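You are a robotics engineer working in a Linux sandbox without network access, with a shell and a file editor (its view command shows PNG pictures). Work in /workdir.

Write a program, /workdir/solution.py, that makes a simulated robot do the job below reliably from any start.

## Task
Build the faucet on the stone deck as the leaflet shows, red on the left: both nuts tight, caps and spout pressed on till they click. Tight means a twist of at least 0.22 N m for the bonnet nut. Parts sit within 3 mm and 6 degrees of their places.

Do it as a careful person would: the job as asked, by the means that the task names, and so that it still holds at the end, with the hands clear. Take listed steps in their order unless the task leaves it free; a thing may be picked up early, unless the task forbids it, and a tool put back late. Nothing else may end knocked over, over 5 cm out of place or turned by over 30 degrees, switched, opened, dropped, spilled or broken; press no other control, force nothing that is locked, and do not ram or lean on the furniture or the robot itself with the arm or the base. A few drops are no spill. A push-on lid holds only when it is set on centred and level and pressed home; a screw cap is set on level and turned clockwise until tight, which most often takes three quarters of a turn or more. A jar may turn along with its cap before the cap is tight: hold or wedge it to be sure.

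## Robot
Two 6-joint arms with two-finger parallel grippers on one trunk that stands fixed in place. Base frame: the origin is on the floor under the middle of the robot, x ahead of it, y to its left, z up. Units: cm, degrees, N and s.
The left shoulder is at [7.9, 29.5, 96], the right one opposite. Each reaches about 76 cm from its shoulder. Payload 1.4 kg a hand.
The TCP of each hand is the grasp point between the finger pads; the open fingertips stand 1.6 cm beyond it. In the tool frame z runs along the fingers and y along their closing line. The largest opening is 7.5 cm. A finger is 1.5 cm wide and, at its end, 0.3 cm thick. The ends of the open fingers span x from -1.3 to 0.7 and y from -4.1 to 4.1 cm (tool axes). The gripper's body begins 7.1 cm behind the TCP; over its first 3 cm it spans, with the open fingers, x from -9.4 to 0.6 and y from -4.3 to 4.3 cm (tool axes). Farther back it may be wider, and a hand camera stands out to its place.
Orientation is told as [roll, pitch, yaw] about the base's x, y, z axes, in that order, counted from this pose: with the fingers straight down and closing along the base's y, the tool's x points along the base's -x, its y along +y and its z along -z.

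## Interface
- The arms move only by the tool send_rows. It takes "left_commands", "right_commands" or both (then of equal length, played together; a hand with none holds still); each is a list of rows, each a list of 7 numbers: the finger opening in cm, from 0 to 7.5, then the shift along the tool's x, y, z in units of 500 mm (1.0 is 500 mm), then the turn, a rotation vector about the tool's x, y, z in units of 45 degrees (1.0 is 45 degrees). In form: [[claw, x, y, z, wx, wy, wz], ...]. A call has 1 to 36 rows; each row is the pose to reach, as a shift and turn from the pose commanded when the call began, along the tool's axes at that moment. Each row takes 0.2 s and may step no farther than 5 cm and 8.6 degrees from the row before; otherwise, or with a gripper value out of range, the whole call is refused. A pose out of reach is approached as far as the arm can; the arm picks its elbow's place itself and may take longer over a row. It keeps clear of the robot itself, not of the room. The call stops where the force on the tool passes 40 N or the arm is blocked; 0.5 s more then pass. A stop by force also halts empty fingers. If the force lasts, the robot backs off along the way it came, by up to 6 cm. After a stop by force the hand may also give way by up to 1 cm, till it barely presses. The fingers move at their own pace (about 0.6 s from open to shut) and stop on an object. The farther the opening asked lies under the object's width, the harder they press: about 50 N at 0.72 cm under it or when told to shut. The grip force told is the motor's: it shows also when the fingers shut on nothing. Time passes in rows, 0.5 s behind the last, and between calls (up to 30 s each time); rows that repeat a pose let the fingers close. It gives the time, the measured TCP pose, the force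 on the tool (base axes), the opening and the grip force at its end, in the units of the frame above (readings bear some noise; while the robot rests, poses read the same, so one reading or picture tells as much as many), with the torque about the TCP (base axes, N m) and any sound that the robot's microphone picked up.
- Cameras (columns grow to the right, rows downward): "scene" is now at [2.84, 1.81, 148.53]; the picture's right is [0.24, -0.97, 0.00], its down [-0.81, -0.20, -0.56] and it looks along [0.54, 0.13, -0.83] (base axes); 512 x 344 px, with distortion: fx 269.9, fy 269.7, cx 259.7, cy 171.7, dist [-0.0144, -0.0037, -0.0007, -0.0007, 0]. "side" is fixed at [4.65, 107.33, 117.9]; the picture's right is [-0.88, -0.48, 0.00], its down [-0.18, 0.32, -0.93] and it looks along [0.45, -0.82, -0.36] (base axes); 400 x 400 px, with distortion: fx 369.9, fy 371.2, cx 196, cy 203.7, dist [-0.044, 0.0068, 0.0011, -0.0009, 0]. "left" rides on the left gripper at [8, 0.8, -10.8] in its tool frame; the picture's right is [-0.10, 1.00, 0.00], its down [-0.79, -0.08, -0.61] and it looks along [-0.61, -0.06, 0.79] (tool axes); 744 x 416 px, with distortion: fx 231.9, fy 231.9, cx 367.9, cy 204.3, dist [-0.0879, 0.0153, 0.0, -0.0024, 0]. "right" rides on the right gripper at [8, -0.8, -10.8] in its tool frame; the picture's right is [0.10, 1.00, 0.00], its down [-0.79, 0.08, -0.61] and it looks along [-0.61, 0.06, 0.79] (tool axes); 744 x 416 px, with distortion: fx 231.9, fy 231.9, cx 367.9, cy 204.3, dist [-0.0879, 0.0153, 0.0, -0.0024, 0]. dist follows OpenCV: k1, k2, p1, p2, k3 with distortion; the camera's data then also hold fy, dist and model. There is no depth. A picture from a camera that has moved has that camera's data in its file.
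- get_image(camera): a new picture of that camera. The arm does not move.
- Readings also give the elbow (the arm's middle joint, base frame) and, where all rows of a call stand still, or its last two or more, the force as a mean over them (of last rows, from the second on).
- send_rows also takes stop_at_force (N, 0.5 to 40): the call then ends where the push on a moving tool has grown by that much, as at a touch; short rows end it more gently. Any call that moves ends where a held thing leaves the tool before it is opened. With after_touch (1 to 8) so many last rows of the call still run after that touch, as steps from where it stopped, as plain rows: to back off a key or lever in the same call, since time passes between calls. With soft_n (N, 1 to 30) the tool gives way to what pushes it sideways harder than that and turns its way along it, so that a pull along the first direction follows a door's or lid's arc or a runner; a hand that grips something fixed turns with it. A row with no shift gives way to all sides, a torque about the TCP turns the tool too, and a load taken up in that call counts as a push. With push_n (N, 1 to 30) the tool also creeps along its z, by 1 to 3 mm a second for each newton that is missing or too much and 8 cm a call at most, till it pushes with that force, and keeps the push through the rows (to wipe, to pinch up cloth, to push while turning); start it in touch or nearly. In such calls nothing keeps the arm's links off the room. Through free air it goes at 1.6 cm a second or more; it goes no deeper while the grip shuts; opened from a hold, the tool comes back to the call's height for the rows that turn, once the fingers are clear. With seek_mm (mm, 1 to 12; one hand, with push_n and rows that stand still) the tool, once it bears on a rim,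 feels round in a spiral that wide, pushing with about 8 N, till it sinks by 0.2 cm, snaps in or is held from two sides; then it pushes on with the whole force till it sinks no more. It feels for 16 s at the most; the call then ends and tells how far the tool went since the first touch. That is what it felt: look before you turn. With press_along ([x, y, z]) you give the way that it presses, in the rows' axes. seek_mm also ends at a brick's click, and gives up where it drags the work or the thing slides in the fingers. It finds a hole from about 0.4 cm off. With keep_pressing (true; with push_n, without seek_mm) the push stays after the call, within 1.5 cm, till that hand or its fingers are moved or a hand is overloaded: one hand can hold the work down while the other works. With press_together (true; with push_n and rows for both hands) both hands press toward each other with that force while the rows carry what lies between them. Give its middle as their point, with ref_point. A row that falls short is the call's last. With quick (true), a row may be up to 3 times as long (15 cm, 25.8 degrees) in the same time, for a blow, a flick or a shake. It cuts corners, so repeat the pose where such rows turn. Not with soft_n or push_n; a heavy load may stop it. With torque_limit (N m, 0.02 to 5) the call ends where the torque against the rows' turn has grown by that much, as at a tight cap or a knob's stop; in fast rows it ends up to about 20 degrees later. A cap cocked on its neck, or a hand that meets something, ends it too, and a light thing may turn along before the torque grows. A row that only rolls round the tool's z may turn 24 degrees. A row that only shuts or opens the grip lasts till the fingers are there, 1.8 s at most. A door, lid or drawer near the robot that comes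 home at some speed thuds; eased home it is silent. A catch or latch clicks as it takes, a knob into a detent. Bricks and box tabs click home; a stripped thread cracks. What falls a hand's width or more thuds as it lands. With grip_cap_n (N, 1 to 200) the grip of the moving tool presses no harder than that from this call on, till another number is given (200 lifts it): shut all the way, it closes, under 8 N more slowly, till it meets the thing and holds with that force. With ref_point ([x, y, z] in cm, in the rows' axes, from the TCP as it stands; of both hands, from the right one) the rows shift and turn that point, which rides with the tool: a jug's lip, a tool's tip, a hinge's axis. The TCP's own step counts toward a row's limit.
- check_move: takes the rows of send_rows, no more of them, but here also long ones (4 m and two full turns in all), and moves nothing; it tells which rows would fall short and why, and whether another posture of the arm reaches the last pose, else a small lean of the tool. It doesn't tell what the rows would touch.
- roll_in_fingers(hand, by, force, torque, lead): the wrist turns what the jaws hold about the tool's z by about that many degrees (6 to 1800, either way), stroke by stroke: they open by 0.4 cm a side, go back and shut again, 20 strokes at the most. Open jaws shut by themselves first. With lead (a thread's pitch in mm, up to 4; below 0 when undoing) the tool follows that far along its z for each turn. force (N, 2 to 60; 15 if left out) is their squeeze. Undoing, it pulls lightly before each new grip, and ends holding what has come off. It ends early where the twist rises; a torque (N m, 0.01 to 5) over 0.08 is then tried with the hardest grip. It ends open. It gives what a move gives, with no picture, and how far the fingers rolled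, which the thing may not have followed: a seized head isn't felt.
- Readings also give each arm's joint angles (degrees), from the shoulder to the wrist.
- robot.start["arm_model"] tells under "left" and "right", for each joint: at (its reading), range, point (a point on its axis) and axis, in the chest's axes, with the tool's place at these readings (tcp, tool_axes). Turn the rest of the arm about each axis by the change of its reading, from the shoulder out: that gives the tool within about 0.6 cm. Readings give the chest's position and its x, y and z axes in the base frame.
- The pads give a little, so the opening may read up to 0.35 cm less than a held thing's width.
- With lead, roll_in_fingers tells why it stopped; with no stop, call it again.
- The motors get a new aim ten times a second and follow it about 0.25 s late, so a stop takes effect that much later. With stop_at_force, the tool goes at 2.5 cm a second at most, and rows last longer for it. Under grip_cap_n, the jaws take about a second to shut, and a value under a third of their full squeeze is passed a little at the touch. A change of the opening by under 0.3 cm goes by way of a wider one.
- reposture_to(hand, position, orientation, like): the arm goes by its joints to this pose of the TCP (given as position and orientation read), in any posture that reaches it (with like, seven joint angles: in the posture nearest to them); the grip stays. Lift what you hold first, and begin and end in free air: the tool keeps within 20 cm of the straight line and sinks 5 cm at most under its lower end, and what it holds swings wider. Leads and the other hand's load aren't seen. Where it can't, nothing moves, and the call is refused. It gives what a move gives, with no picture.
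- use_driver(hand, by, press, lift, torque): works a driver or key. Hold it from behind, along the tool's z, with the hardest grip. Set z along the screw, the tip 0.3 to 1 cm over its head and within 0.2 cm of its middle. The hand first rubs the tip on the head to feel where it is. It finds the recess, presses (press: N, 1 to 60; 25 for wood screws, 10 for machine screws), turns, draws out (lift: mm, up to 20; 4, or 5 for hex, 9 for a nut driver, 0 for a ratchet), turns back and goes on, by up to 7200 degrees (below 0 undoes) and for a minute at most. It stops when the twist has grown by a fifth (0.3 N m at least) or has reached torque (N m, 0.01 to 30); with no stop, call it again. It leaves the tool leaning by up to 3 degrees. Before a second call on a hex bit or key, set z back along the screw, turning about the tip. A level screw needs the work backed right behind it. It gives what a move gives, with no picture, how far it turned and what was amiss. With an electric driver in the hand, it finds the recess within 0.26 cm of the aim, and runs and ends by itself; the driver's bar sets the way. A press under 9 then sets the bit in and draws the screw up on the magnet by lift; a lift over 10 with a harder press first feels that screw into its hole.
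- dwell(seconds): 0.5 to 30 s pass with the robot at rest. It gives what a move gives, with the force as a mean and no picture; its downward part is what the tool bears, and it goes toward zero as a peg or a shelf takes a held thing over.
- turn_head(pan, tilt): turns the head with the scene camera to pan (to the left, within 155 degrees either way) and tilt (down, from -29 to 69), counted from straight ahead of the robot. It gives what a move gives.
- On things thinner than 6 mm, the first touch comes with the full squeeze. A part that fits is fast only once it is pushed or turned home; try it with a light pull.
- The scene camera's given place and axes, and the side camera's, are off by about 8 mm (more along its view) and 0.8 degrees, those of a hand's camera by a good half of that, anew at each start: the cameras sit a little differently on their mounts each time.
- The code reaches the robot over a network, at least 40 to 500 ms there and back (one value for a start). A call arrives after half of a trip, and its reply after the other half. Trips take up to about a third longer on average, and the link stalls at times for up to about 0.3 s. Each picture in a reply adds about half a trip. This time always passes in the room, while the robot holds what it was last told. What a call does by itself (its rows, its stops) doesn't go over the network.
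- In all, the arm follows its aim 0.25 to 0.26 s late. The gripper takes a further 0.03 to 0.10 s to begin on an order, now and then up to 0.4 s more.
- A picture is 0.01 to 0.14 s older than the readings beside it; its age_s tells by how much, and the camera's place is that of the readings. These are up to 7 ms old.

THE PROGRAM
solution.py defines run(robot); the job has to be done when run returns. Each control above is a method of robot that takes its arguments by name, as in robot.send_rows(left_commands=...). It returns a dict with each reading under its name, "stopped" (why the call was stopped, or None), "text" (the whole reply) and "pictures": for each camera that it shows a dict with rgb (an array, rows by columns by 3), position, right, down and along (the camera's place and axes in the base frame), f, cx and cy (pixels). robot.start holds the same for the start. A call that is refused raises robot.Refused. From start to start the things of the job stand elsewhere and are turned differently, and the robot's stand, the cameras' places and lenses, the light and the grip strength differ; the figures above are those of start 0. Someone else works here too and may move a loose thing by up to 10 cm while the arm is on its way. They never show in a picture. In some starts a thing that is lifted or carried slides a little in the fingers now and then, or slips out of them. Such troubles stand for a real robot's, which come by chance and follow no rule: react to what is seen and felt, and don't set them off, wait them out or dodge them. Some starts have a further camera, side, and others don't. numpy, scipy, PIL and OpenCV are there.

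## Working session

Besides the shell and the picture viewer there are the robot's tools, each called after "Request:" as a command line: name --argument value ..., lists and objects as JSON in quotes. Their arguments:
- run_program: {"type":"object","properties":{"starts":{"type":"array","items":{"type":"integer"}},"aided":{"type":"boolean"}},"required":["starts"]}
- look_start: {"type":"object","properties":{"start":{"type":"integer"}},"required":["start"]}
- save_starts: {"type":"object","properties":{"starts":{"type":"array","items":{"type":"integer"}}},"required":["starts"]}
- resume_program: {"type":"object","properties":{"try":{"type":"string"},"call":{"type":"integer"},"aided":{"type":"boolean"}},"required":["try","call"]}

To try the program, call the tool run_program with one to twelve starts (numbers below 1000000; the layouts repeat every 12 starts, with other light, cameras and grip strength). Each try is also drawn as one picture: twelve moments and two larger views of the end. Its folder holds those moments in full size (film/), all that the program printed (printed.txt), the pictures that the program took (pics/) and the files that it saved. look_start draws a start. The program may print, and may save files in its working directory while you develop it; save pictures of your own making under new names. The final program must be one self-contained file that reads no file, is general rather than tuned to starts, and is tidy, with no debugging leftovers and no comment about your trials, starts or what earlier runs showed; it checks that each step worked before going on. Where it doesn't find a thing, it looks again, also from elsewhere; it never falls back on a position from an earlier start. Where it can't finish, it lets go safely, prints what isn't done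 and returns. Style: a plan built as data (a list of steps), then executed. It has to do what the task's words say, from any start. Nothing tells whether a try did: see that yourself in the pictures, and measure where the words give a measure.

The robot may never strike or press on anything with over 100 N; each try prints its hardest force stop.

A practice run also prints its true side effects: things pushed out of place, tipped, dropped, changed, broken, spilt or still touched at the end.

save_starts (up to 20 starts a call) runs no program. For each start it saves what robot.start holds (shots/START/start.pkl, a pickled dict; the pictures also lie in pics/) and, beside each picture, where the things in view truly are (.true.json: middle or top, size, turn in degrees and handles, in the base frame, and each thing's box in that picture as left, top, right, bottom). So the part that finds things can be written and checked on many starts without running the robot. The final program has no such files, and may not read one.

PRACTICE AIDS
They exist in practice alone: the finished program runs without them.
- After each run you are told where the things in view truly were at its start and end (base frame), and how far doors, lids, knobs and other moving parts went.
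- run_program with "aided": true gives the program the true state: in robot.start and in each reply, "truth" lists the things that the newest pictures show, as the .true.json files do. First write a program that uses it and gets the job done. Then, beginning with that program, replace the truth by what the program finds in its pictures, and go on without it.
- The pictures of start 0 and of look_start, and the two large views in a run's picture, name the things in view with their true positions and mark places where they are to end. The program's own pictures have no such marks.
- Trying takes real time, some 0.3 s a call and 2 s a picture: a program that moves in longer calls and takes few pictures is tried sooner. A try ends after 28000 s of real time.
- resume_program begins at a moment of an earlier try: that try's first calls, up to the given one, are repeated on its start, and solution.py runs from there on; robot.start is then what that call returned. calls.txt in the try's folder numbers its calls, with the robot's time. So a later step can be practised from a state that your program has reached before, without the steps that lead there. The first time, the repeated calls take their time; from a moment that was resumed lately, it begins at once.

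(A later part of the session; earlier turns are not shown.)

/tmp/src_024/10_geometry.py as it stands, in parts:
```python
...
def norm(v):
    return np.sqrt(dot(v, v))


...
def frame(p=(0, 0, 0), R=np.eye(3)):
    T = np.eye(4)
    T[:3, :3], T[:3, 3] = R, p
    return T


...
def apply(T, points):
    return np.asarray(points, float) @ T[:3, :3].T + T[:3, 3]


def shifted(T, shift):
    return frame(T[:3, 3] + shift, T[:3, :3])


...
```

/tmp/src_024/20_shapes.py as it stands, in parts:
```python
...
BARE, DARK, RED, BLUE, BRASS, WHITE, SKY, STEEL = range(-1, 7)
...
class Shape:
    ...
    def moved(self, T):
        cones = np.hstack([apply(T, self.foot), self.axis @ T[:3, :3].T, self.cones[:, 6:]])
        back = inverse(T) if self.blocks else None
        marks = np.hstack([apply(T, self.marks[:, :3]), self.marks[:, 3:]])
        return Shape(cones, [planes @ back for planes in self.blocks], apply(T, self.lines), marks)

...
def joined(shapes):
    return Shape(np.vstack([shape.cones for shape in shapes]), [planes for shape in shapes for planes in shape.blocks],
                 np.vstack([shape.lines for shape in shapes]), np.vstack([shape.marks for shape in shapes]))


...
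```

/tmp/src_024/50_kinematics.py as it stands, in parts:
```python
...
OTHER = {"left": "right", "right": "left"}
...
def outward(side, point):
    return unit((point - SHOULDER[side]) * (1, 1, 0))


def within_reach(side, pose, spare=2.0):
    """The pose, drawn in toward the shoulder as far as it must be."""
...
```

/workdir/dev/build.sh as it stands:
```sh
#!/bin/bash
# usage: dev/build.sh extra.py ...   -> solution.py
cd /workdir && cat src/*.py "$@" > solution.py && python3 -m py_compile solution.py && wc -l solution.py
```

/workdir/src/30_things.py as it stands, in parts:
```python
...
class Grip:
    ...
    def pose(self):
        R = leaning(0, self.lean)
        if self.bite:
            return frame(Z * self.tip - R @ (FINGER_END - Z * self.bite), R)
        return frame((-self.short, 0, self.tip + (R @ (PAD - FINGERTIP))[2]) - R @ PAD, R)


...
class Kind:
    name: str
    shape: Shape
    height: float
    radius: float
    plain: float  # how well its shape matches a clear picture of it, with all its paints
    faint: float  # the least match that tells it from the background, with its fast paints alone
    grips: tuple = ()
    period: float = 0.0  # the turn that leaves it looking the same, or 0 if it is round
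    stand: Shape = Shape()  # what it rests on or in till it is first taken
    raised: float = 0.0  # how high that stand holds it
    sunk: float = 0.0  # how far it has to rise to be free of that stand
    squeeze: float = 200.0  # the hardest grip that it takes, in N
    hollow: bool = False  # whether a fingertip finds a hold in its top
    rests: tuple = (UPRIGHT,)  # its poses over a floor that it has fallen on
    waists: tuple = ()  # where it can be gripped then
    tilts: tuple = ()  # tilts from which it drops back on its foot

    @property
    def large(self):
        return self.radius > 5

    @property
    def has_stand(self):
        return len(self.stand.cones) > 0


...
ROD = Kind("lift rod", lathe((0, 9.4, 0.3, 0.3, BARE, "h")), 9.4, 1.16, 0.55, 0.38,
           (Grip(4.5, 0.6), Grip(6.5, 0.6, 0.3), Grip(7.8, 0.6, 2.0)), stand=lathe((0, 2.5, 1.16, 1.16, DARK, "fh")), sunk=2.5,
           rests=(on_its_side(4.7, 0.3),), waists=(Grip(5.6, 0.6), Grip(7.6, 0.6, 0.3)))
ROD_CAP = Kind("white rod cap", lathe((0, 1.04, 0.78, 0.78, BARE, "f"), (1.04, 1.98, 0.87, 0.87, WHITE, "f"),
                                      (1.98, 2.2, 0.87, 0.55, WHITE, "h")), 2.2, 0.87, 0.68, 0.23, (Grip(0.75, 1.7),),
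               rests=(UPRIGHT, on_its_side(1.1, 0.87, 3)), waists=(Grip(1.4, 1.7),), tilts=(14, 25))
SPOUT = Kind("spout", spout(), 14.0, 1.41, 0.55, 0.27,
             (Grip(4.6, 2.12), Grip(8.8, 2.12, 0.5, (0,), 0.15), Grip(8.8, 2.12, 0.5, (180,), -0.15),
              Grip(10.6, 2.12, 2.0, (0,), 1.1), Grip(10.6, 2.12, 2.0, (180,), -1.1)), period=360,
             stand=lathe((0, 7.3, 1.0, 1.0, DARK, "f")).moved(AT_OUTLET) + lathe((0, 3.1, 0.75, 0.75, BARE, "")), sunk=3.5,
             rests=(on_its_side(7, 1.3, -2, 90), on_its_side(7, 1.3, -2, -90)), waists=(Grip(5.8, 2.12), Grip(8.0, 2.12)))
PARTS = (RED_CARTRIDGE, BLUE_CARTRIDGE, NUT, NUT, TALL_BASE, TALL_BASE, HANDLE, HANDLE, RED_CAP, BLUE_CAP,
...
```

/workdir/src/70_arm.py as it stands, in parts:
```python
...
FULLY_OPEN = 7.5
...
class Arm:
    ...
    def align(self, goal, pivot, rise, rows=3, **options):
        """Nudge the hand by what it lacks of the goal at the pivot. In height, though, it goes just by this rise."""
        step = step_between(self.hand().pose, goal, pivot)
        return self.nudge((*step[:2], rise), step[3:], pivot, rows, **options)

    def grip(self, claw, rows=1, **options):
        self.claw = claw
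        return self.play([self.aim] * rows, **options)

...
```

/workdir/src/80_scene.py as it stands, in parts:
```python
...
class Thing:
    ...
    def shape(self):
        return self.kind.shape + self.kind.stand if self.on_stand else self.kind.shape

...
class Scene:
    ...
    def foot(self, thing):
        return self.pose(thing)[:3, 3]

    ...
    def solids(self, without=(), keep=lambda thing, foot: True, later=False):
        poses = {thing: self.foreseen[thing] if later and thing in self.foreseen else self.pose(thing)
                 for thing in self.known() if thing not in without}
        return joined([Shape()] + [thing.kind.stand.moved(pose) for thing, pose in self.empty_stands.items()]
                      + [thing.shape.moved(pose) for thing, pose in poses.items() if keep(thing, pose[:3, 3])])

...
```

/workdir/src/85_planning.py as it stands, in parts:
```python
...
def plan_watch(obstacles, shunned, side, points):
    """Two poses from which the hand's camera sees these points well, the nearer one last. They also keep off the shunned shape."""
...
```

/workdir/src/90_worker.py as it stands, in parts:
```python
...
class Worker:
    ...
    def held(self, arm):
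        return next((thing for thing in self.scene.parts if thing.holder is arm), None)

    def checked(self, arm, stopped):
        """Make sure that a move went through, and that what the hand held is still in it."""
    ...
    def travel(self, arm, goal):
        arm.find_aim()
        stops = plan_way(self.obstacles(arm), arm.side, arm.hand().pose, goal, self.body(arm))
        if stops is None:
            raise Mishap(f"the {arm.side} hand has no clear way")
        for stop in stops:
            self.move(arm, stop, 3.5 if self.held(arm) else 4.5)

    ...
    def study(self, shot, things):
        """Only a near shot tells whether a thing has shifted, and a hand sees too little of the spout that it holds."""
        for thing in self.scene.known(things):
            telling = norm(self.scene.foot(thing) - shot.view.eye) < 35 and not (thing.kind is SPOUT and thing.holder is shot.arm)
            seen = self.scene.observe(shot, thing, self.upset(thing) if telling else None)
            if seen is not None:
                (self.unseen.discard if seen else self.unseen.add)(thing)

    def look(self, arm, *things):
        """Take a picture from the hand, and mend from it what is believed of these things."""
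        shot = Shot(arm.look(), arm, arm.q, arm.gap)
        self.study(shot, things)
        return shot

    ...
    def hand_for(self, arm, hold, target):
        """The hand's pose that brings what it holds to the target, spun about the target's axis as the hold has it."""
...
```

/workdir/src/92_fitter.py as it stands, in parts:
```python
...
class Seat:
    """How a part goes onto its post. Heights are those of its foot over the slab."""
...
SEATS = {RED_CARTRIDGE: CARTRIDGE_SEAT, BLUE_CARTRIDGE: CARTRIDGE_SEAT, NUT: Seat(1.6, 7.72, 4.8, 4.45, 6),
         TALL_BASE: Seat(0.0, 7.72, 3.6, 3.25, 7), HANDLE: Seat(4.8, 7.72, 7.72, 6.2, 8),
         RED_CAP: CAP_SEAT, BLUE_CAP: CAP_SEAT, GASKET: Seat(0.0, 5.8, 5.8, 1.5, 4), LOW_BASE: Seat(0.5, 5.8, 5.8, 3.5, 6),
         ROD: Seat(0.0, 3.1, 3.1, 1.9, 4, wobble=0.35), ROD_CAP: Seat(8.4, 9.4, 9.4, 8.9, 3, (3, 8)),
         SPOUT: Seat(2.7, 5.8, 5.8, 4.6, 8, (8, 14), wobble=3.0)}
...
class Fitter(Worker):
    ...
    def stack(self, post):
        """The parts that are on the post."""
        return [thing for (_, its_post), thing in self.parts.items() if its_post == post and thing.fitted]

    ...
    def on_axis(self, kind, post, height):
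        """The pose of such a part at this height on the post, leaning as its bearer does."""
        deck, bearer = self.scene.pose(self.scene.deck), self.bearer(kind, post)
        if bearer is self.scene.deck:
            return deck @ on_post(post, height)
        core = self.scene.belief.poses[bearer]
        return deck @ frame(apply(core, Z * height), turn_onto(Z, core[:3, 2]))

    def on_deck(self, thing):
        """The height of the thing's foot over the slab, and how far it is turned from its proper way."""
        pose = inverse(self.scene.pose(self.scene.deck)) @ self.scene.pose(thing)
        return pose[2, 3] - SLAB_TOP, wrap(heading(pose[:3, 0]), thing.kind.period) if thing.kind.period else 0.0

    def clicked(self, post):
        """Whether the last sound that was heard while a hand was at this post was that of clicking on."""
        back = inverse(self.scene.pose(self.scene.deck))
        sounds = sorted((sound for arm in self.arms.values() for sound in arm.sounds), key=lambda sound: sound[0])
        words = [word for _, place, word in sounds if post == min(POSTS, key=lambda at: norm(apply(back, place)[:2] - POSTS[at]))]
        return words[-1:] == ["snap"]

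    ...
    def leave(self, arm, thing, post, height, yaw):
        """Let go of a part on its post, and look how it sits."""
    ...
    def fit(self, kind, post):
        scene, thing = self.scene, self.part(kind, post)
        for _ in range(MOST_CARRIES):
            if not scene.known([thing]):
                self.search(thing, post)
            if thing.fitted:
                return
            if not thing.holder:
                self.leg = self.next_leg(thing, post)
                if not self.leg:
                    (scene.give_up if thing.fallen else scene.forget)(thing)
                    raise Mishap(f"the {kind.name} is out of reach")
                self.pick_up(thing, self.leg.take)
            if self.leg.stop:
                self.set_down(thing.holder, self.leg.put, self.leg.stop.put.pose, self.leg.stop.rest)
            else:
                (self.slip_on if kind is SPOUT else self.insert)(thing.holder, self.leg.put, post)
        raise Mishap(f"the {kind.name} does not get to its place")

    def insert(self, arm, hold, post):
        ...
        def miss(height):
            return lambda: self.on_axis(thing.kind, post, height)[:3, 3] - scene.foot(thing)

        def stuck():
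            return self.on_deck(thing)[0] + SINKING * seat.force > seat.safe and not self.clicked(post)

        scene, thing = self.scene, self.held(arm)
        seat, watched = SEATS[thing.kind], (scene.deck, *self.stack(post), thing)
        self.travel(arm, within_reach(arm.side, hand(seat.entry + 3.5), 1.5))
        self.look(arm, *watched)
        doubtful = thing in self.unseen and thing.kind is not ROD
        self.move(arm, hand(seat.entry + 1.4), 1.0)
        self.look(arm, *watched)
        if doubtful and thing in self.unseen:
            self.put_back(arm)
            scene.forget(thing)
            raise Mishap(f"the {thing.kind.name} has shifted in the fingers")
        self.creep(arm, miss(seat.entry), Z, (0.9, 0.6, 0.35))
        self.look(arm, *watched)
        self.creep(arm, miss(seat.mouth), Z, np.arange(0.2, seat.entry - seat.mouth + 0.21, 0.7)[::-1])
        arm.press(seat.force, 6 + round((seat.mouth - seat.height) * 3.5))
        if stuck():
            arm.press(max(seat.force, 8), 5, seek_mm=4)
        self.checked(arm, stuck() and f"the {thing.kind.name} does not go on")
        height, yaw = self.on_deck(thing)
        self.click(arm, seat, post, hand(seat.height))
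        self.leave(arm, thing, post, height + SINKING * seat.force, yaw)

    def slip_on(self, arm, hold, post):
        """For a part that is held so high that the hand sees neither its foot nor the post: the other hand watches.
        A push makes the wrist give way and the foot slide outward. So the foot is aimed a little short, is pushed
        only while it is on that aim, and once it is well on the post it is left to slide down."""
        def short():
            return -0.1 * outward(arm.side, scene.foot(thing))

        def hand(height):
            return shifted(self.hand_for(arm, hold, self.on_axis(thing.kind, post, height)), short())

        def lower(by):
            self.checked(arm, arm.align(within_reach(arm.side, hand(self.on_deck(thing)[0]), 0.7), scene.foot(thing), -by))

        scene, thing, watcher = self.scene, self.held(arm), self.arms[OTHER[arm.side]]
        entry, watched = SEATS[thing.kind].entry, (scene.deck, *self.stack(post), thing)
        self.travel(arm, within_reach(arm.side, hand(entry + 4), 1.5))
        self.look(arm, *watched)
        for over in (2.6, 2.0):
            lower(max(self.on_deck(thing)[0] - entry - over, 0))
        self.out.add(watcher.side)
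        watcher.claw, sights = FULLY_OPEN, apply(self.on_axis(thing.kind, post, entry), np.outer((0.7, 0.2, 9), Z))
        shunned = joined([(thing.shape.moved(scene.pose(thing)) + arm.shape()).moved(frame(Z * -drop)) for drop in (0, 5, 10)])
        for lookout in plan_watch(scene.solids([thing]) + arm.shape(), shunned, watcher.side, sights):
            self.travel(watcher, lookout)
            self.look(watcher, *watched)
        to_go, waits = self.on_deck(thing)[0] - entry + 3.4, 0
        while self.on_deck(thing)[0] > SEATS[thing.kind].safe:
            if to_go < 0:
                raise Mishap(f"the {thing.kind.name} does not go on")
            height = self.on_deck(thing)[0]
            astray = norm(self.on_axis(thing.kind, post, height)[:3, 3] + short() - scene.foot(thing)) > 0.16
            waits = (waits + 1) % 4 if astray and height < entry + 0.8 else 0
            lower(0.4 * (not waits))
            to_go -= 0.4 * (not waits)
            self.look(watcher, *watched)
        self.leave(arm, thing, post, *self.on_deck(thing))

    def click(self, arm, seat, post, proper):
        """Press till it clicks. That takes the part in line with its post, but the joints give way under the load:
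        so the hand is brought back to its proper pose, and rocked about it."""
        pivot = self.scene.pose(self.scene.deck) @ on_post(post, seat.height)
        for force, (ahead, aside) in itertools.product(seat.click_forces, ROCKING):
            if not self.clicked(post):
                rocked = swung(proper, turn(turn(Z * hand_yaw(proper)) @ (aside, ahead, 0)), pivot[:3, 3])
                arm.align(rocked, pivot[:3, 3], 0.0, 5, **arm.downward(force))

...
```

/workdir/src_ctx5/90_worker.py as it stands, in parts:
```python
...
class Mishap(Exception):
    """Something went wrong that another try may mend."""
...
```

```bash
cd /workdir && python3 - <<'EOF'
def sub(path, old, new):
    s = open(path).read(); assert s.count(old) == 1, (path, old, s.count(old))
    open(path, 'w').write(s.replace(old, new))
sub('src/30_things.py', '''    hollow: bool = False  # whether a fingertip finds a hold in its top
''', '''    hollow: bool = False  # whether a fingertip finds a hold in its top
    slender: bool = False  # whether the hand that holds it sees too little of it
''')
sub('src/30_things.py', '''(0, 2.5, 1.16, 1.16, DARK, "fh")), sunk=2.5,
           rests=''', '''(0, 2.5, 1.16, 1.16, DARK, "fh")), sunk=2.5,
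           slender=True, rests=''')
sub('src/30_things.py', '''sunk=3.5,
             rests=''', '''sunk=3.5,
             slender=True, rests=''')
W='src/90_worker.py'
sub(W, '''and a hand sees too little of the spout that it holds."""''', '''and none from the hand that holds a slender one."""''')
sub(W, 'not (thing.kind is SPOUT and thing.holder is shot.arm)', 'not (thing.kind.slender and thing.holder is shot.arm)')
F='src/92_fitter.py'
sub(F, '(self.slip_on if kind is SPOUT else self.insert)', '(self.slip_on if kind.slender else self.insert)')
sub(F, 'doubtful = thing in self.unseen and thing.kind is not ROD', 'doubtful = thing in self.unseen')
sub(F, 'ROD: Seat(0.0, 3.1, 3.1, 1.9, 4', 'ROD: Seat(0.0, 3.1, 3.1, 1.4, 4')
sub(F, '''        self.checked(arm, stuck() and f"the {thing.kind.name} does not go on")
        height, yaw = self.on_deck(thing)
''', '''        height, yaw = self.on_deck(thing)
        beside = norm(miss(height)()) > 1.2 or height < seat.height - 0.75
        self.checked(arm, (stuck() or beside and not self.clicked(post)) and f"the {thing.kind.name} does not go on")
''')
s=open(F).read()
a=s.index('    def slip_on('); b=s.index('    def click(')
s=s[:a]+'''    def slip_on(self, arm, hold, post):
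        """For a slender part: the other hand watches its foot from the side.
        A push makes the wrist give way and the foot slide outward. So the foot is aimed a little short, is pushed
        only while it is on that aim, and once it is well on the post it is left to slide down."""
        def short():
            return -0.1 * outward(arm.side, scene.foot(thing))

        def hand(height):
            return shifted(self.hand_for(arm, hold, self.on_axis(thing.kind, post, height)), short())

        def lower(by):
            self.checked(arm, arm.align(within_reach(arm.side, hand(self.on_deck(thing)[0]), 0.7), scene.foot(thing), -by))

        scene, thing, watcher = self.scene, self.held(arm), self.arms[OTHER[arm.side]]
        seat, watched = SEATS[thing.kind], (scene.deck, *self.stack(post), thing)
        self.travel(arm, within_reach(arm.side, hand(seat.entry + 4), 1.5))
        self.look(arm, *watched)
        for over in (2.6, 2.0):
            lower(max(self.on_deck(thing)[0] - seat.entry - over, 0))
        self.out.add(watcher.side)
        watcher.claw = FULLY_OPEN
        sights = apply(self.on_axis(thing.kind, post, seat.entry), np.outer((0.7, 0.2, min(hold.grip.tip + 0.5, 9)), Z))
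        shunned = joined([(thing.shape.moved(scene.pose(thing)) + arm.shape()).moved(frame(Z * -drop)) for drop in (0, 5, 10)])
        for lookout in plan_watch(scene.solids([thing]) + arm.shape(), shunned, watcher.side, sights):
            self.travel(watcher, lookout)
            self.look(watcher, *watched)
        to_go, waits = self.on_deck(thing)[0] - seat.safe + 2.2, 0
        while to_go > 0:
            height = self.on_deck(thing)[0]
            astray = norm(self.on_axis(thing.kind, post, height)[:3, 3] + short() - scene.foot(thing))
            if height < seat.entry - 0.5 and astray > 0.8:
                break
            if height < seat.safe:
                return self.leave(arm, thing, post, *self.on_deck(thing))
            waits = (waits + 1) % 4 if astray > 0.16 and abs(height - seat.entry + 0.1) < 0.9 else 0
            lower(0.4 * (not waits))
            to_go -= 0.4 * (not waits)
            self.look(watcher, *watched)
        raise Mishap(f"the {thing.kind.name} does not go on")

'''+s[b:]
open(F,'w').write(s)
EOF
cd dev; (timeout 550 python3 m1.py 12 13 14 15 16 17 > /tmp/m_a.txt 2>&1 &); timeout 550 python3 m1.py 18 19 20 21 22 35 > /tmp/m_b.txt 2>&1; sleep 2; cat /tmp/m_a.txt /tmp/m_b.txt | cut -c1-260
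```

```text
12 0 calls 534 pics 138 t 1155 cpu 21 minspare 2.06 spout 4.5 L45/11.0/0; watch r 46@14/8 33@74/11; spout 10.6 L78/26.7/0; watch r 44@27/5 30@79/7
13 1 calls 581 pics 147 t 1275 cpu 37 minspare 1.12 tb drag r61/90/0.4 [-2. -5.]; spout 6.5 L71/11.7/-0; watch r 39@70/21 33@24/18; wrc relay(8); spout 10.6 R78/6.4/-8; watch l 26@-14/7 26@-73/17
14 2 calls 542 pics 138 t 1197 cpu 28 minspare 2.07 spout 4.5 L60/15.1/0; watch r 30@86/12 30@26/12; spout 10.6 R78/5.6/-43; watch l 37@-19/23 24@-80/19
15 3 calls 535 pics 138 t 1167 cpu 28 minspare 2.01 spout 4.5 L41/11.4/-2; watch r 36@27/10 33@75/18; spout 10.6 L78/28.6/6; watch r 43@28/5 29@80/7
16 4 calls 536 pics 138 t 1180 cpu 25 minspare 1.34 spout 4.5 L56/15.2/1; watch r 30@30/12 26@61/23; spout 10.6 R78/2.9/-41; watch l 33@-16/23 24@-79/27
17 5 calls 558 pics 144 t 1223 cpu 33 minspare 1.53 spout 4.5 L45/20.1/2; watch r 29@99/12 24@50/15; spout 10.6 R78/5.2/-7; watch l 23@-8/19 21@-69/10
18 6 calls 537 pics 138 t 1205 cpu 27 minspare 1.58 spout 4.5 R52/5.7/-0; watch l 27@-21/23 26@-84/23; spout 8.8 R56/5.0/-40; watch l 28@-28/7 24@-86/18
19 7 calls 544 pics 138 t 1217 cpu 28 minspare 2.03 spout 4.5 L60/15.3/-0; watch r 30@86/12 30@27/12; spout 10.6 R78/5.4/-44; watch l 32@-32/14 23@-80/19
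20 8 calls 543 pics 139 t 1197 cpu 28 minspare 1.59 spout 4.5 L60/17.1/1; watch r 31@27/12 28@91/13; spout 10.6 R71/5.6/-46; watch l 33@-24/23 24@-77/19
21 9 calls 560 pics 142 t 1275 cpu 29 minspare 0.93 spout 7.8 R78/1.3/-4; watch l 33@-7/18 26@-53/23; wrc relay(11); spout 10.6 R78/3.6/-28; watch l 34@-16/6 28@-68/16
22 10 calls 559 pics 142 t 1216 cpu 33 minspare 2.03 spout 4.5 L56/18.3/-2; watch r 30@91/12 29@31/12; wrc relay(6); spout 10.6 R71/5.4/-40; watch l 31@-20/25 22@-78/20
35 11 calls 575 pics 145 t 1283 cpu 160 minspare 1.15 tb drag l38/-90/0.4 [-1. 13.]; lb drag l55/-90/0.4 [ -3. -11.]; spout 4.5 L60/15.9/4; watch r 32@30/11 29@73/21; spout 10.6 R71/7.3/-8; watch l 27@-17/8 23@-78/19
```

```bash
cd /workdir; cat > dev/y3.py <<'EOF'
ONLY = lambda start, index, step: index == 0 or step[1:2] in ((ROD,), (ROD_CAP,)) and index < 36
EOF
dev/build.sh dev/spy.py dev/y3.py
```

```text
2526 solution.py
```

Request:
run_program --starts '[36,43,44,45]' --aided true

```text
start 36: the program ran to its end; ended at 220 s after 124 calls; force stops 0; side effects: none; picture: runs/027_start36/film.png
truly, at the start (base frame, cm): faucet deck middle [57.0, 27.3, 80.2], turned -91.0 degrees; red cartridge middle [39.1, 35.2, 77.9], turned -78.0 degrees; tall handle base middle [34.8, 20.5, 76.3], turned -80.0 degrees; cross handle middle [35.1, 43.1, 75.3], turned -15.0 degrees; blue cartridge middle [51.3, -7.4, 78.3], turned 149.0 degrees; tall handle base middle [44.5, 20.8, 76.3], turned -56.0 degrees; cross handle middle [40.8, 3.6, 75.5], turned -77.0 degrees; spout gasket middle [60.0, 63.5, 75.5], turned -90.0 degrees; low spout base middle [50.0, 62.6, 75.4], turned -67.0 degrees; lift rod middle [45.5, -12.5, 79.1], turned -90.0 degrees;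 bonnet nut middle [52.5, 49.9, 75.3], turned 167.0 degrees; red index cap middle [40.4, 67.5, 75.1], turned -108.0 degrees; bonnet nut middle [53.5, 0.0, 75.3], turned -90.0 degrees; blue index cap middle [37.9, -15.4, 75.1], turned 168.0 degrees; gooseneck spout middle [57.3, -12.0, 81.4], turned -90.0 degrees; white rod cap middle [49.6, -22.3, 75.1], turned 43.0 degrees
truly, at the end (base frame, cm): faucet deck middle [57.0, 27.3, 80.2], turned -91.0 degrees; red cartridge middle [39.1, 35.2, 77.9], turned -78.0 degrees; tall handle base middle [34.8, 20.5, 76.3], turned -80.0 degrees; cross handle middle [35.1, 43.1, 75.3], turned -15.0 degrees; blue cartridge middle [51.3, -7.4, 78.3], turned 149.0 degrees; tall handle base middle [44.5, 20.8, 76.3], turned -56.0 degrees; cross handle middle [40.8, 3.6, 75.5], turned -77.0 degrees; spout gasket middle [60.0, 63.5, 75.5], turned -90.0 degrees; low spout base middle [50.0, 62.6, 75.4], turned -67.0 degrees; lift rod middle [60.9, 27.2, 85.3], turned -49.0 degrees; bonnet nut middle [52.5, 49.9, 75.3], turned 167.0 degrees; red index cap middle [40.4, 67.5, 75.1], turned -108.0 degrees; bonnet nut middle [53.5, 0.0, 75.3], turned -90.0 degrees; blue index cap middle [37.9, -15.4, 75.1], turned 168.0 degrees; gooseneck spout middle [57.3, -12.0, 81.4], turned -90.0 degrees; white rod cap middle [60.9, 27.2, 90.1], turned 93.0 degrees
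END [] calls 124 t 219.8 cpu 56

start 43: the program ran to its end; ended at 330 s after 193 calls; force stops 0; side effects: none; picture: runs/027_start43/film.png
truly, at the start (base frame, cm): faucet deck middle [55.9, 13.1, 80.2], turned -92.0 degrees; red cartridge middle [32.6, 27.2, 77.9], turned 116.0 degrees; tall handle base middle [50.1, 46.5, 76.7], turned -13.0 degrees; cross handle middle [43.0, 15.5, 75.1], turned -176.0 degrees; blue cartridge middle [75.9, -16.3, 77.9], turned 42.0 degrees; tall handle base middle [47.7, -41.2, 76.3], turned 93.0 degrees; cross handle middle [34.4, 20.3, 75.1], turned 0.0 degrees; spout gasket middle [59.6, 50.1, 75.5], turned -88.0 degrees; low spout base middle [37.9, 39.7, 75.4], turned -3.0 degrees; lift rod middle [44.9, -25.9, 79.1], turned -88.0 degrees; bonnet nut middle [50.9, 37.6, 75.3], turned 69.0 degrees; red index cap middle [38.5, 53.7, 75.1], turned 150.0 degrees; bonnet nut middle [52.4, -13.1, 75.3], turned -88.0 degrees; blue index cap middle [48.7, -19.3, 75.1], turned 117.0 degrees; gooseneck spout middle [56.7, -25.0, 81.4], turned -88.0 degrees; white rod cap middle [34.5, -24.9, 75.5], turned 14.0 degrees
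truly, at the end (base frame, cm): faucet deck middle [55.9, 13.1, 80.2], turned -92.0 degrees; red cartridge middle [32.6, 27.2, 77.9], turned 116.0 degrees; tall handle base middle [50.1, 46.5, 76.7], turned -13.0 degrees; cross handle middle [43.0, 15.5, 75.1], turned -176.0 degrees; blue cartridge middle [75.9, -16.3, 77.9], turned 42.0 degrees; tall handle base middle [47.7, -41.2, 76.3], turned 93.0 degrees; cross handle middle [34.4, 20.3, 75.1], turned 0.0 degrees; spout gasket middle [59.6, 50.1, 75.5], turned -88.0 degrees; low spout base middle [37.9, 39.7, 75.4], turned -3.0 degrees; lift rod middle [59.7, 13.0, 85.3], turned -53.0 degrees; bonnet nut middle [50.9, 37.6, 75.3], turned 69.0 degrees; red index cap middle [38.5, 53.7, 75.1], turned 150.0 degrees; bonnet nut middle [52.2, -13.5, 75.3], turned -86.0 degrees; blue index cap middle [48.7, -19.6, 75.1], turned 119.0 degrees; gooseneck spout middle [56.8, -25.2, 81.4], turned -86.0 degrees; white rod cap middle [59.7, 13.0, 90.1], turned 84.0 degrees
END [] calls 193 t 329.9 cpu 65

start 44: the program ran to its end; ended at 540 s after 332 calls; force stops 0; side effects: fa bell cold on the floor; fa spout is still touched; picture: runs/027_start44/film.png
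truly, at the start (base frame, cm): faucet deck middle [53.6, 10.4, 80.2], turned -94.0 degrees; red cartridge middle [42.6, 22.4, 77.9], turned 172.0 degrees; tall handle base middle [44.7, 34.0, 76.7], turned -18.0 degrees; cross handle middle [64.5, 39.1, 75.5], turned 160.0 degrees; blue cartridge middle [64.5, 4.4, 77.9], turned -29.0 degrees; tall handle base middle [35.3, -28.1, 76.7], turned 158.0 degrees; cross handle middle [34.7, 2.8, 75.1], turned -162.0 degrees; spout gasket middle [60.0, 48.5, 75.5], turned -90.0 degrees; low spout base middle [40.1, 58.8, 75.1], turned 58.0 degrees; lift rod middle [43.6, -26.9, 79.1], turned -92.0 degrees; bonnet nut middle [56.1, 35.1, 75.3], turned 147.0 degrees; red index cap middle [35.9, 48.2, 75.1], turned -166.0 degrees; bonnet nut middle [53.8, -11.7, 75.3], turned -94.0 degrees; blue index cap middle [44.8, -23.2, 75.1], turned 54.0 degrees; gooseneck spout middle [55.4, -26.7, 81.4], turned -92.0 degrees; white rod cap middle [36.0, -36.9, 75.1], turned -6.0 degrees
truly, at the end (base frame, cm): faucet deck middle [53.6, 10.4, 80.2], turned -94.0 degrees; red cartridge middle [44.9, 28.3, 75.0], turned 160.0 degrees; tall handle base middle [44.7, 34.0, 76.7], turned -18.0 degrees; cross handle middle [64.5, 39.1, 75.5], turned 160.0 degrees; blue cartridge middle [64.5, 4.4, 77.9], turned -29.0 degrees; tall handle base middle [-44.8, 64.8, 2.5], turned -141.0 degrees; cross handle middle [36.5, 2.2, 75.1], turned 106.0 degrees; spout gasket middle [60.0, 48.5, 75.5], turned -90.0 degrees; low spout base middle [40.1, 58.8, 75.1], turned 58.0 degrees; lift rod middle [67.0, 4.3, 74.3], turned 58.0 degrees; bonnet nut middle [56.1, 35.1, 75.3], turned 147.0 degrees; red index cap middle [35.9, 48.2, 75.1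], turned -166.0 degrees; bonnet nut middle [19.2, 6.4, 68.3], turned -143.0 degrees; blue index cap middle [22.4, 17.6, 70.3], turned -120.0 degrees; gooseneck spout middle [20.1, 11.3, 76.1], turned 173.0 degrees; white rod cap middle [36.2, -36.5, 75.1], turned -9.0 degrees
END [31, 32] calls 332 t 539.4 cpu 89

start 45: the program ran to its end; ended at 276 s after 128 calls; force stops 0; side effects: none; picture: runs/027_start45/film.png
truly, at the start (base frame, cm): faucet deck middle [66.1, 6.7, 80.2], turned -85.0 degrees; red cartridge middle [51.5, 15.7, 77.9], turned -14.0 degrees; tall handle base middle [48.7, 7.5, 76.3], turned -118.0 degrees; cross handle middle [47.7, 24.5, 75.1], turned -105.0 degrees; blue cartridge middle [45.3, -29.1, 77.9], turned 76.0 degrees; tall handle base middle [53.4, -44.1, 76.3], turned -72.0 degrees; cross handle middle [45.9, -12.7, 75.2], turned 45.0 degrees; spout gasket middle [69.0, 46.4, 75.5], turned -93.0 degrees; low spout base middle [55.0, 32.9, 75.4], turned -1.0 degrees; lift rod middle [58.0, -32.5, 79.1], turned -89.0 degrees; bonnet nut middle [62.6, 31.6, 75.3], turned 179.0 degrees; red index cap middle [53.5, 44.4, 75.1], turned 43.0 degrees; bonnet nut middle [61.2, -22.7, 75.3], turned 168.0 degrees; blue index cap middle [50.9, -28.9, 75.1], turned -89.0 degrees; gooseneck spout middle [69.8, -31.8, 81.4], turned -89.0 degrees; white rod cap middle [45.6, -44.5, 75.1], turned 151.0 degrees
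truly, at the end (base frame, cm): faucet deck middle [66.2, 6.7, 80.2], turned -85.0 degrees; red cartridge middle [51.5, 15.7, 77.9], turned -14.0 degrees; tall handle base middle [48.7, 7.5, 76.3], turned -118.0 degrees; cross handle middle [47.7, 24.5, 75.1], turned -105.0 degrees; blue cartridge middle [45.3, -29.1, 77.9], turned 76.0 degrees; tall handle base middle [53.4, -44.1, 76.3], turned -72.0 degrees; cross handle middle [45.9, -12.7, 75.2], turned 45.0 degrees; spout gasket middle [69.0, 46.4, 75.5], turned -93.0 degrees; low spout base middle [55.0, 32.9, 75.4], turned -1.0 degrees; lift rod middle [69.9, 7.0, 85.3], turned -68.0 degrees; bonnet nut middle [62.6, 31.6, 75.3], turned 179.0 degrees; red index cap middle [53.5, 44.4, 75.1], turned 43.0 degrees; bonnet nut middle [61.2, -22.7, 75.3], turned 168.0 degrees; blue index cap middle [50.9, -28.9, 75.1], turned -89.0 degrees; gooseneck spout middle [69.8, -31.8, 81.4], turned -89.0 degrees; white rod cap middle [69.9, 7.0, 90.1], turned -174.0 degrees
END [] calls 128 t 275.4 cpu 63
```

```bash
cd /workdir; cut -c1-210 runs/027_start44/trace.txt | sed -n 3,62p
```

```text
  off: [('cross handle', np.float64(0.8)), ('gasket', np.float64(0.9))]
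STEP 30 fit lift rod guide call 17 t 38.1 cpu 50
  approach lift rod at [ 42.62 -26.74  74.64] left lean 60 tip 4.5 off -0 spare 5.6
    look[19] t:F.13 wrc:T.15/.36 lr:T.27/.53 err [0.31 0.47 0.15] tilt 0/1
    look[21] lr:T.80 err [0.6  0.13 0.11] tilt 0/0
    crept in 4, miss [ 0.03  0.06 -0.11]
    shut gap 0.47 force 56.1
    look[28] lr:T.47 err [0.88 0.07 0.32] tilt 0/0 deckpos [ -7.48 -37.81] foot -0.5
  slip_on left lean 60 tip 4.5 off 3 spare 18.2
    look[31] d:T.35/.61 lr:T.47 err [ 0.44 -0.5   0.14] tilt 2/2 deckpos [ 2.61 -0.02] foot 6.1
    align[32]  rise -0.54 [0.77 0.44][-1. -2.  1.] -> [0.1 0.1 0.1 0.1 0.3 0.7] F [ 0.4 -0.5  2.2]
    align[33]  rise -1.06 [0.06 0.15][0. 0. 1.] -> [-0.1  0.2  0.9  0.   0.5  0.4] F [-0.2 -0.1  4.3]
    look[35] d:T.53/.71 lr:T.39/.38 err [0.43 0.02 0.07] tilt 1/0 deckpos [3.38 0.34] foot 5.1
    look[37] d:T.72/.73 lr:T.42/.45 err [ 0.44 -0.04  0.17] tilt 1/0 deckpos [3.38 0.34] foot 5.1
    align[38]  rise -0.40 [-0.18 -0.27][ 0.  0. -2.] -> [-0.2 -0.2  0.5  0.2  0.1 -1.5] F [-6.7  2.7  1.6]
    look[39] d:T.70/.71 lr:T.42/.44 err [ 0.45 -0.08  0.11] tilt 1/0 deckpos [3.38 0.34] foot 4.7
    align[40]  rise -0.40 [-0.18 -0.22][ 0.  0. -2.] -> [-0.1  0.1  0.3  0.3 -0.1  0. ] F [-1.5 -0.7  3.1]
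    look[41] d:T.70/.70 lr:T.40/.42 err [0.57 0.08 0.09] tilt 1/1 deckpos [ 3.21 -0.08] foot 4.3
    align[42]  rise -0.40 [-0.07  0.01][ 0. -0. -0.] -> [ 0.2 -0.   0.4  0.1 -0.3  0.3] F [-0.5 -0.5  2.9]
    look[43] d:T.70/.70 lr:T.41/.43 err [0.48 0.04 0.07] tilt 1/1 deckpos [3.01 0.01] foot 3.9
    align[44]  rise -0.40 [ 0.24 -0.05][ 0. -0.  0.] -> [ 0.1 -0.1  0.5 -0.1 -0.2  0.3] F [-5.2  2.7  1.2]
    look[45] d:T.68/.69 lr:T.38/.44 err [ 0.37  0.19 -0.14] tilt 1/1 deckpos [ 3.11 -0.08] foot 3.4
    align[46]  rise -0.00 [ 0.3  -0.15][-0. -1.  0.] -> [ 0.   0.  -0.1 -0.   0.   0.3] F [-1.5 -0.2  3.2]
    look[47] d:T.70/.69 lr:T.49/.53 err [ 0.27  0.15 -0.2 ] tilt 1/0 deckpos [ 3.42 -0.16] foot 3.5
    align[48]  rise -0.40 [0.03 0.02][-0. -0.  0.] -> [-0.   0.2  0.4 -0.2  0.1  0.2] F [0.4 0.9 3.3]
    look[49] d:T.71/.71 lr:T.40/.44 err [ 0.24 -0.08 -0.16] tilt 1/0 deckpos [ 3.52 -0.15] foot 3.1
    align[50]  rise -0.00 [-0.08  0.25][-0.  0.  0.] -> [-0.1  0.   0.  -0.   0.4  0. ] F [-1.8  0.1 -0.1]
    look[51] d:T.72/.72 lr:T.48/.43 err [ 0.39  0.15 -0.07] tilt 1/0 deckpos [ 3.42 -0.16] foot 3.0
    align[52]  rise -0.40 [-0.13  0.01][-0.  0.  0.] -> [-0.2 -0.   0.1 -0.1  0.4 -0.2] F [-5.3  2.7  2.1]
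    look[53] d:T.72/.71 lr:T.43/.47 err [ 0.35  0.21 -0.09] tilt 1/0 deckpos [ 3.52 -0.15] foot 3.0
    align[54]  rise -0.00 [-0.21 -0.04][-0.  1. -0.] -> [-0.2 -0.1 -0.   0.1  0.7  0. ] F [-4.5  1.   1.4]
    look[55] d:T.71/.70 lr:T.46/.48 err [ 0.37  0.24 -0.06] tilt 1/0 deckpos [ 3.52 -0.15] foot 3.0
    align[56]  rise -0.00 [-0.24 -0.06][ 0.  1. -0.] -> [-0.2 -0.1 -0.   0.1  0.5 -0. ] F [-1.6 -0.2 -0.3]
    look[57] d:T.71/.71 lr:T.45/.50 err [ 0.38  0.19 -0.06] tilt 1/0 deckpos [ 3.51 -0.06] foot 3.0
    align[58]  rise -0.00 [-0.22 -0.12][ 0.  0. -0.] -> [-0.2  0.  -0.   0.   0.3 -0.1] F [ 1.3 -0.2 -2.8]
    look[59] d:T.71/.70 lr:T.46/.48 err [ 0.33  0.08 -0.02] tilt 1/0 deckpos [ 3.51 -0.06] foot 3.0
    align[60]  rise -0.40 [-0.17 -0.01][ 0.  0. -0.] -> [-0.1  0.1  0.1  0.   0.3  0.1] F [0.3 0.7 0.7]
    look[61] d:T.70/.70 lr:T.45/.41 err [ 0.25  0.02 -0.09] tilt 1/0 deckpos [ 3.51 -0.06] foot 3.0
    align[62]  rise -0.40 [-0.08  0.05][-0.  0.  0.] -> [-0.1 -0.   0.1  0.   0.2 -0. ] F [-5.3  2.1  2.1]
    look[63] d:T.70/.70 lr:T.48/.46 err [ 0.31  0.08 -0.14] tilt 1/0 deckpos [ 3.51 -0.06] foot 3.0
    align[64]  rise -0.40 [-0.13 -0.01][-0.  0. -0.] -> [-0.2  0.1  0.1  0.1  0.5  0.1] F [1.5 0.3 4.5]
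    look[65] d:T.70/.70 lr:T.49/.49 err [ 0.21  0.01 -0.21] tilt 1/0 deckpos [ 3.61 -0.05] foot 2.9
    align[66]  rise -0.00 [-0.16  0.06][0. 1. 0.] -> [-0.2 -0.  -0.   0.   0.5 -0.1] F [-4.5  1.2  2. ]
    look[67] d:T.70/.70 lr:T.49/.45 err [ 0.25  0.11 -0.19] tilt 1/0 deckpos [ 3.61 -0.05] foot 2.9
    align[68]  rise -0.00 [-0.19 -0.03][ 0.  0. -0.] -> [-0.1  0.1 -0.   0.1  0.5  0.1] F [-0.5  1.8 -0.3]
    look[69] d:T.69/.69 lr:T.47/.51 err [ 0.21  0.02 -0.16] tilt 1/0 deckpos [ 3.61 -0.05] foot 2.9
    align[70]  rise -0.00 [-0.15  0.06][0. 0. 0.] -> [-0.1  0.  -0.   0.1  0.2  0. ] F [0.8 1.  0.4]
    look[71] d:T.68/.68 lr:T.47/.46 err [ 0.21  0.07 -0.15] tilt 1/0 deckpos [ 3.61 -0.05] foot 2.9
    align[72]  rise -0.40 [-0.14  0.01][ 0.  0. -0.] -> [-0.1  0.   0.1  0.2  0.4 -0.1] F [ 4.  -1.4  3.4]
    look[73] d:T.68/.70 lr:T.47/.47 err [ 0.18  0.06 -0.21] tilt 1/0 deckpos [ 3.61 -0.05] foot 2.8
    align[74]  rise -0.40 [-0.12  0.02][ 0.  0. -0.] -> [-0.2  0.   0.1  0.1  0.4 -0.2] F [-2.5  3.1  4.5]
    look[75] d:T.69/.70 lr:T.48/.42 err [ 0.13  0.05 -0.28] tilt 1/0 deckpos [ 3.71 -0.04] foot 2.8
    align[76]  rise -0.00 [-0.16  0.03][ 0.  0. -0.] -> [-0.2 -0.1 -0.   0.1  0.3 -0.3] F [3.6 0.  3.3]
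    look[77] d:T.70/.71 lr:T.48/.48 err [ 0.16  0.06 -0.28] tilt 1/0 deckpos [3.7  0.06] foot 2.8
    align[78]  rise -0.00 [-0.19 -0.09][ 0.  0. -0.] -> [-0.2 -0.  -0.   0.1  0.4 -0.4] F [0.3 0.4 0.5]
    look[79] d:T.70/.71 lr:T.47/.48 err [ 0.15  0.03 -0.25] tilt 1/0 deckpos [3.7  0.06] foot 2.7
    align[80]  rise -0.00 [-0.18 -0.05][ 0.  0. -0.] -> [-0.1  0.  -0.1  0.1  0.4 -0.3] F [ 5.5 -0.9 -0.5]
    look[81] d:T.70/.71 lr:T.47/.47 err [ 0.11 -0.03 -0.2 ] tilt 1/0 deckpos [3.7  0.06] foot 2.8
    align[82]  rise -0.40 [-0.14  0.01][ 0.  0. -0.] -> [-0.1 -0.   0.1  0.1  0.  -0.2] F [ 4.  -0.8  3.3]
    look[83] d:T.70/.70 lr:T.46/.47 err [ 0.1   0.01 -0.3 ] tilt 1/0 deckpos [3.7  0.06] foot 2.8
```

```bash
cd /workdir; cut -c1-170 runs/027_start43/trace.txt | grep -v "    align" | sed -n 4,62p
```

```text
STEP 30 fit lift rod guide call 17 t 36.8 cpu 46
  approach lift rod at [ 44.03 -26.39  74.67] left lean 60 tip 4.5 off -1 spare 4.8
    look[19] t:F.13 lr:T.42/.49 err [ 1.01 -0.98  0.25] tilt 0/2
    look[21] lr:T.79 err [ 0.86 -0.64  0.26] tilt 0/2
    crept in 4, miss [ 0.01 -0.05  0.11]
    shut gap 0.46 force 59.3
    look[28] lr:T.37 err [ 0.9  -0.39  0.48] tilt 1/2 deckpos [ -9.73 -39.46] foot -0.5
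  slip_on left lean 60 tip 4.5 off 1 spare 16.4
    look[31] d:T.47/.70 lr:T.53 err [ 0.15  0.01 -0.1 ] tilt 2/1 deckpos [ 2.6  -0.01] foot 6.5
    look[35] d:T.62/.64 lr:T.44/.47 err [ 0.36 -0.1  -0.18] tilt 1/1 deckpos [3.8  0.03] foot 5.3
    look[37] d:T.76 lr:T.34/.46 err [ 0.22 -0.01  0.28] tilt 1/3 deckpos [3.7  0.03] foot 5.3
    look[39] d:T.76 lr:T.46/.46 err [ 0.15 -0.04  0.18] tilt 1/1 deckpos [3.5  0.12] foot 4.5
    look[41] d:T.75/.76 lr:T.51/.51 err [ 0.11 -0.02  0.2 ] tilt 3/1 deckpos [3.7  0.13] foot 4.6
    look[43] d:T.75/.76 lr:T.52/.54 err [ 0.22 -0.06  0.31] tilt 3/1 deckpos [3.8  0.03] foot 4.6
    look[45] d:T.73/.75 lr:T.53/.52 err [ 0.12 -0.12  0.29] tilt 2/0 deckpos [3.7  0.13] foot 4.4
    look[47] d:T.72/.74 lr:T.49/.48 err [ 0.16 -0.07  0.33] tilt 1/1 deckpos [3.4  0.12] foot 3.9
    look[49] d:T.72/.74 lr:T.52/.54 err [ 0.14 -0.    0.27] tilt 1/1 deckpos [3.3  0.02] foot 3.2
    look[51] d:T.72/.74 lr:T.55/.56 err [0.18 0.05 0.41] tilt 2/0 deckpos [ 3.5  -0.08] foot 3.0
    look[53] d:T.73/.75 lr:T.54/.56 err [0.25 0.02 0.44] tilt 2/0 deckpos [ 3.5  -0.08] foot 2.8
    look[55] d:T.74/.75 lr:T.52/.55 err [ 0.18 -0.05  0.41] tilt 2/0 deckpos [3.6  0.03] foot 2.5
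    look[57] d:T.74/.76 lr:T.51/.53 err [0.2  0.01 0.46] tilt 2/0 deckpos [3.6  0.03] foot 2.2
    look[59] d:T.75/.76 lr:T.49/.51 err [0.27 0.1  0.5 ] tilt 2/0 deckpos [3.6  0.03] foot 1.8
    look[61] d:T.75/.76 lr:T.51/.50 err [0.22 0.03 0.49] tilt 2/0 deckpos [3.6  0.03] foot 1.8
    look[63] d:T.75/.77 lr:T.52/.52 err [ 0.21 -0.01  0.49] tilt 2/0 deckpos [3.6  0.03] foot 1.8
    look[65] d:T.76/.77 lr:T.48/.54 err [ 0.24 -0.    0.55] tilt 2/0 deckpos [3.6  0.03] foot 1.5
    look[67] d:T.75/.77 lr:T.49/.53 err [ 0.19 -0.07  0.54] tilt 2/0 deckpos [3.6  0.03] foot 1.3
    look[69] d:T.77 lr:T.49/.51 err [0.23 0.   0.56] tilt 2/0 deckpos [3.6  0.03] foot 1.0
    look[71] d:T.76 lr:T.50/.48 err [0.24 0.02 0.53] tilt 3/0 deckpos [3.6  0.03] foot 0.9
    look[73] d:T.77 lr:T.49/.45 err [ 0.2  -0.    0.61] tilt 3/0 deckpos [3.6  0.03] foot 0.7
fit lift rod guide: the lift rod does not go on
  slip_on left lean 60 tip 4.5 off 0 spare 16.0
    look[76] d:T.70/.70 lr:T.55 err [0.11 0.02 0.53] tilt 2/0 deckpos [3.5  0.02] foot 6.1
    look[80] d:T.66/.67 lr:T.44/.49 err [0.1  0.02 0.46] tilt 2/1 deckpos [3.6  0.03] foot 4.5
    look[82] d:T.76 lr:T.49/.50 err [ 0.22 -0.01  0.61] tilt 2/1 deckpos [3.5  0.02] foot 4.5
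    look[84] d:T.77 lr:T.54/.51 err [0.22 0.07 0.55] tilt 2/0 deckpos [ 3.5  -0.08] foot 4.3
    look[86] d:T.77 lr:T.49/.51 err [0.24 0.04 0.51] tilt 2/0 deckpos [ 3.5  -0.08] foot 3.9
    look[88] d:T.78 lr:T.50/.52 err [0.26 0.09 0.66] tilt 2/0 deckpos [3.5  0.02] foot 3.5
    look[90] d:T.78 lr:T.54/.53 err [ 0.15 -0.13  0.47] tilt 2/1 deckpos [3.5  0.02] foot 3.2
    look[92] d:T.78 lr:T.55/.54 err [0.2  0.   0.51] tilt 2/0 deckpos [ 3.6  -0.07] foot 2.8
    look[94] d:T.77 lr:T.54/.55 err [ 0.22 -0.03  0.5 ] tilt 3/0 deckpos [3.6  0.03] foot 2.7
    look[96] d:T.78 lr:T.52/.52 err [0.24 0.08 0.58] tilt 3/0 deckpos [3.5  0.02] foot 2.6
    look[98] d:T.78 lr:T.52/.52 err [ 0.15 -0.03  0.54] tilt 2/0 deckpos [3.6  0.03] foot 2.3
    look[100] d:T.77 lr:T.50/.49 err [0.23 0.05 0.6 ] tilt 2/0 deckpos [3.6  0.03] foot 2.0
    look[102] d:T.78 lr:T.49/.49 err [ 0.15 -0.06  0.56] tilt 2/0 deckpos [3.6  0.03] foot 1.8
    look[104] d:T.76 lr:T.53/.52 err [ 0.16 -0.04  0.56] tilt 2/0 deckpos [3.6  0.03] foot 1.5
    look[106] d:T.76 lr:T.43/.46 err [0.2  0.06 0.56] tilt 2/0 deckpos [3.6  0.03] foot 1.1
    look[108] d:T.76/.77 lr:T.48/.48 err [ 0.19 -0.06  0.68] tilt 2/0 deckpos [3.6  0.03] foot 1.0
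    look[110] d:T.76 lr:T.42/.44 err [ 0.27 -0.01  0.66] tilt 2/0 deckpos [3.6  0.03] foot 0.5
    look[114] d:T.69/.72 lr:T.49 err [0.01 0.06 0.1 ] tilt 0/0 deckpos [ 3.8  -0.07] foot -0.0
STEP 31 press_home lift rod guide call 114 t 189.5 cpu 59
STEP 32 fit white rod cap guide call 114 t 189.5 cpu 59
  approach white rod cap at [ 33.63 -25.68  74.48] left lean 49 tip 0.75 off 1 spare 7.3
    look[119] t:T.72 wrc:T.31/.32 err [ 0.46 -0.44  0.12] tilt 0/1
    look[121] wrc:T.35/.35 err [ 0.51 -0.46  0.12] tilt 0/1
    crept in 4, miss [-0.06  0.03 -0.06]
    shut gap 1.62 force 58.5
    look[128] wrc:T.37/.40 err [ 0.46 -0.06  0.32] tilt 13/2 deckpos [-19.94 -39.22] foot -2.9
  insert left lean 49 tip 0.75 off 0 spare 10.4
    look[131] lr:T.39 wrc:T.39/.40 err [-0.26  0.16 -0.24] tilt 11/1 deckpos [ 4.11 -0.26] foot 13.3
```

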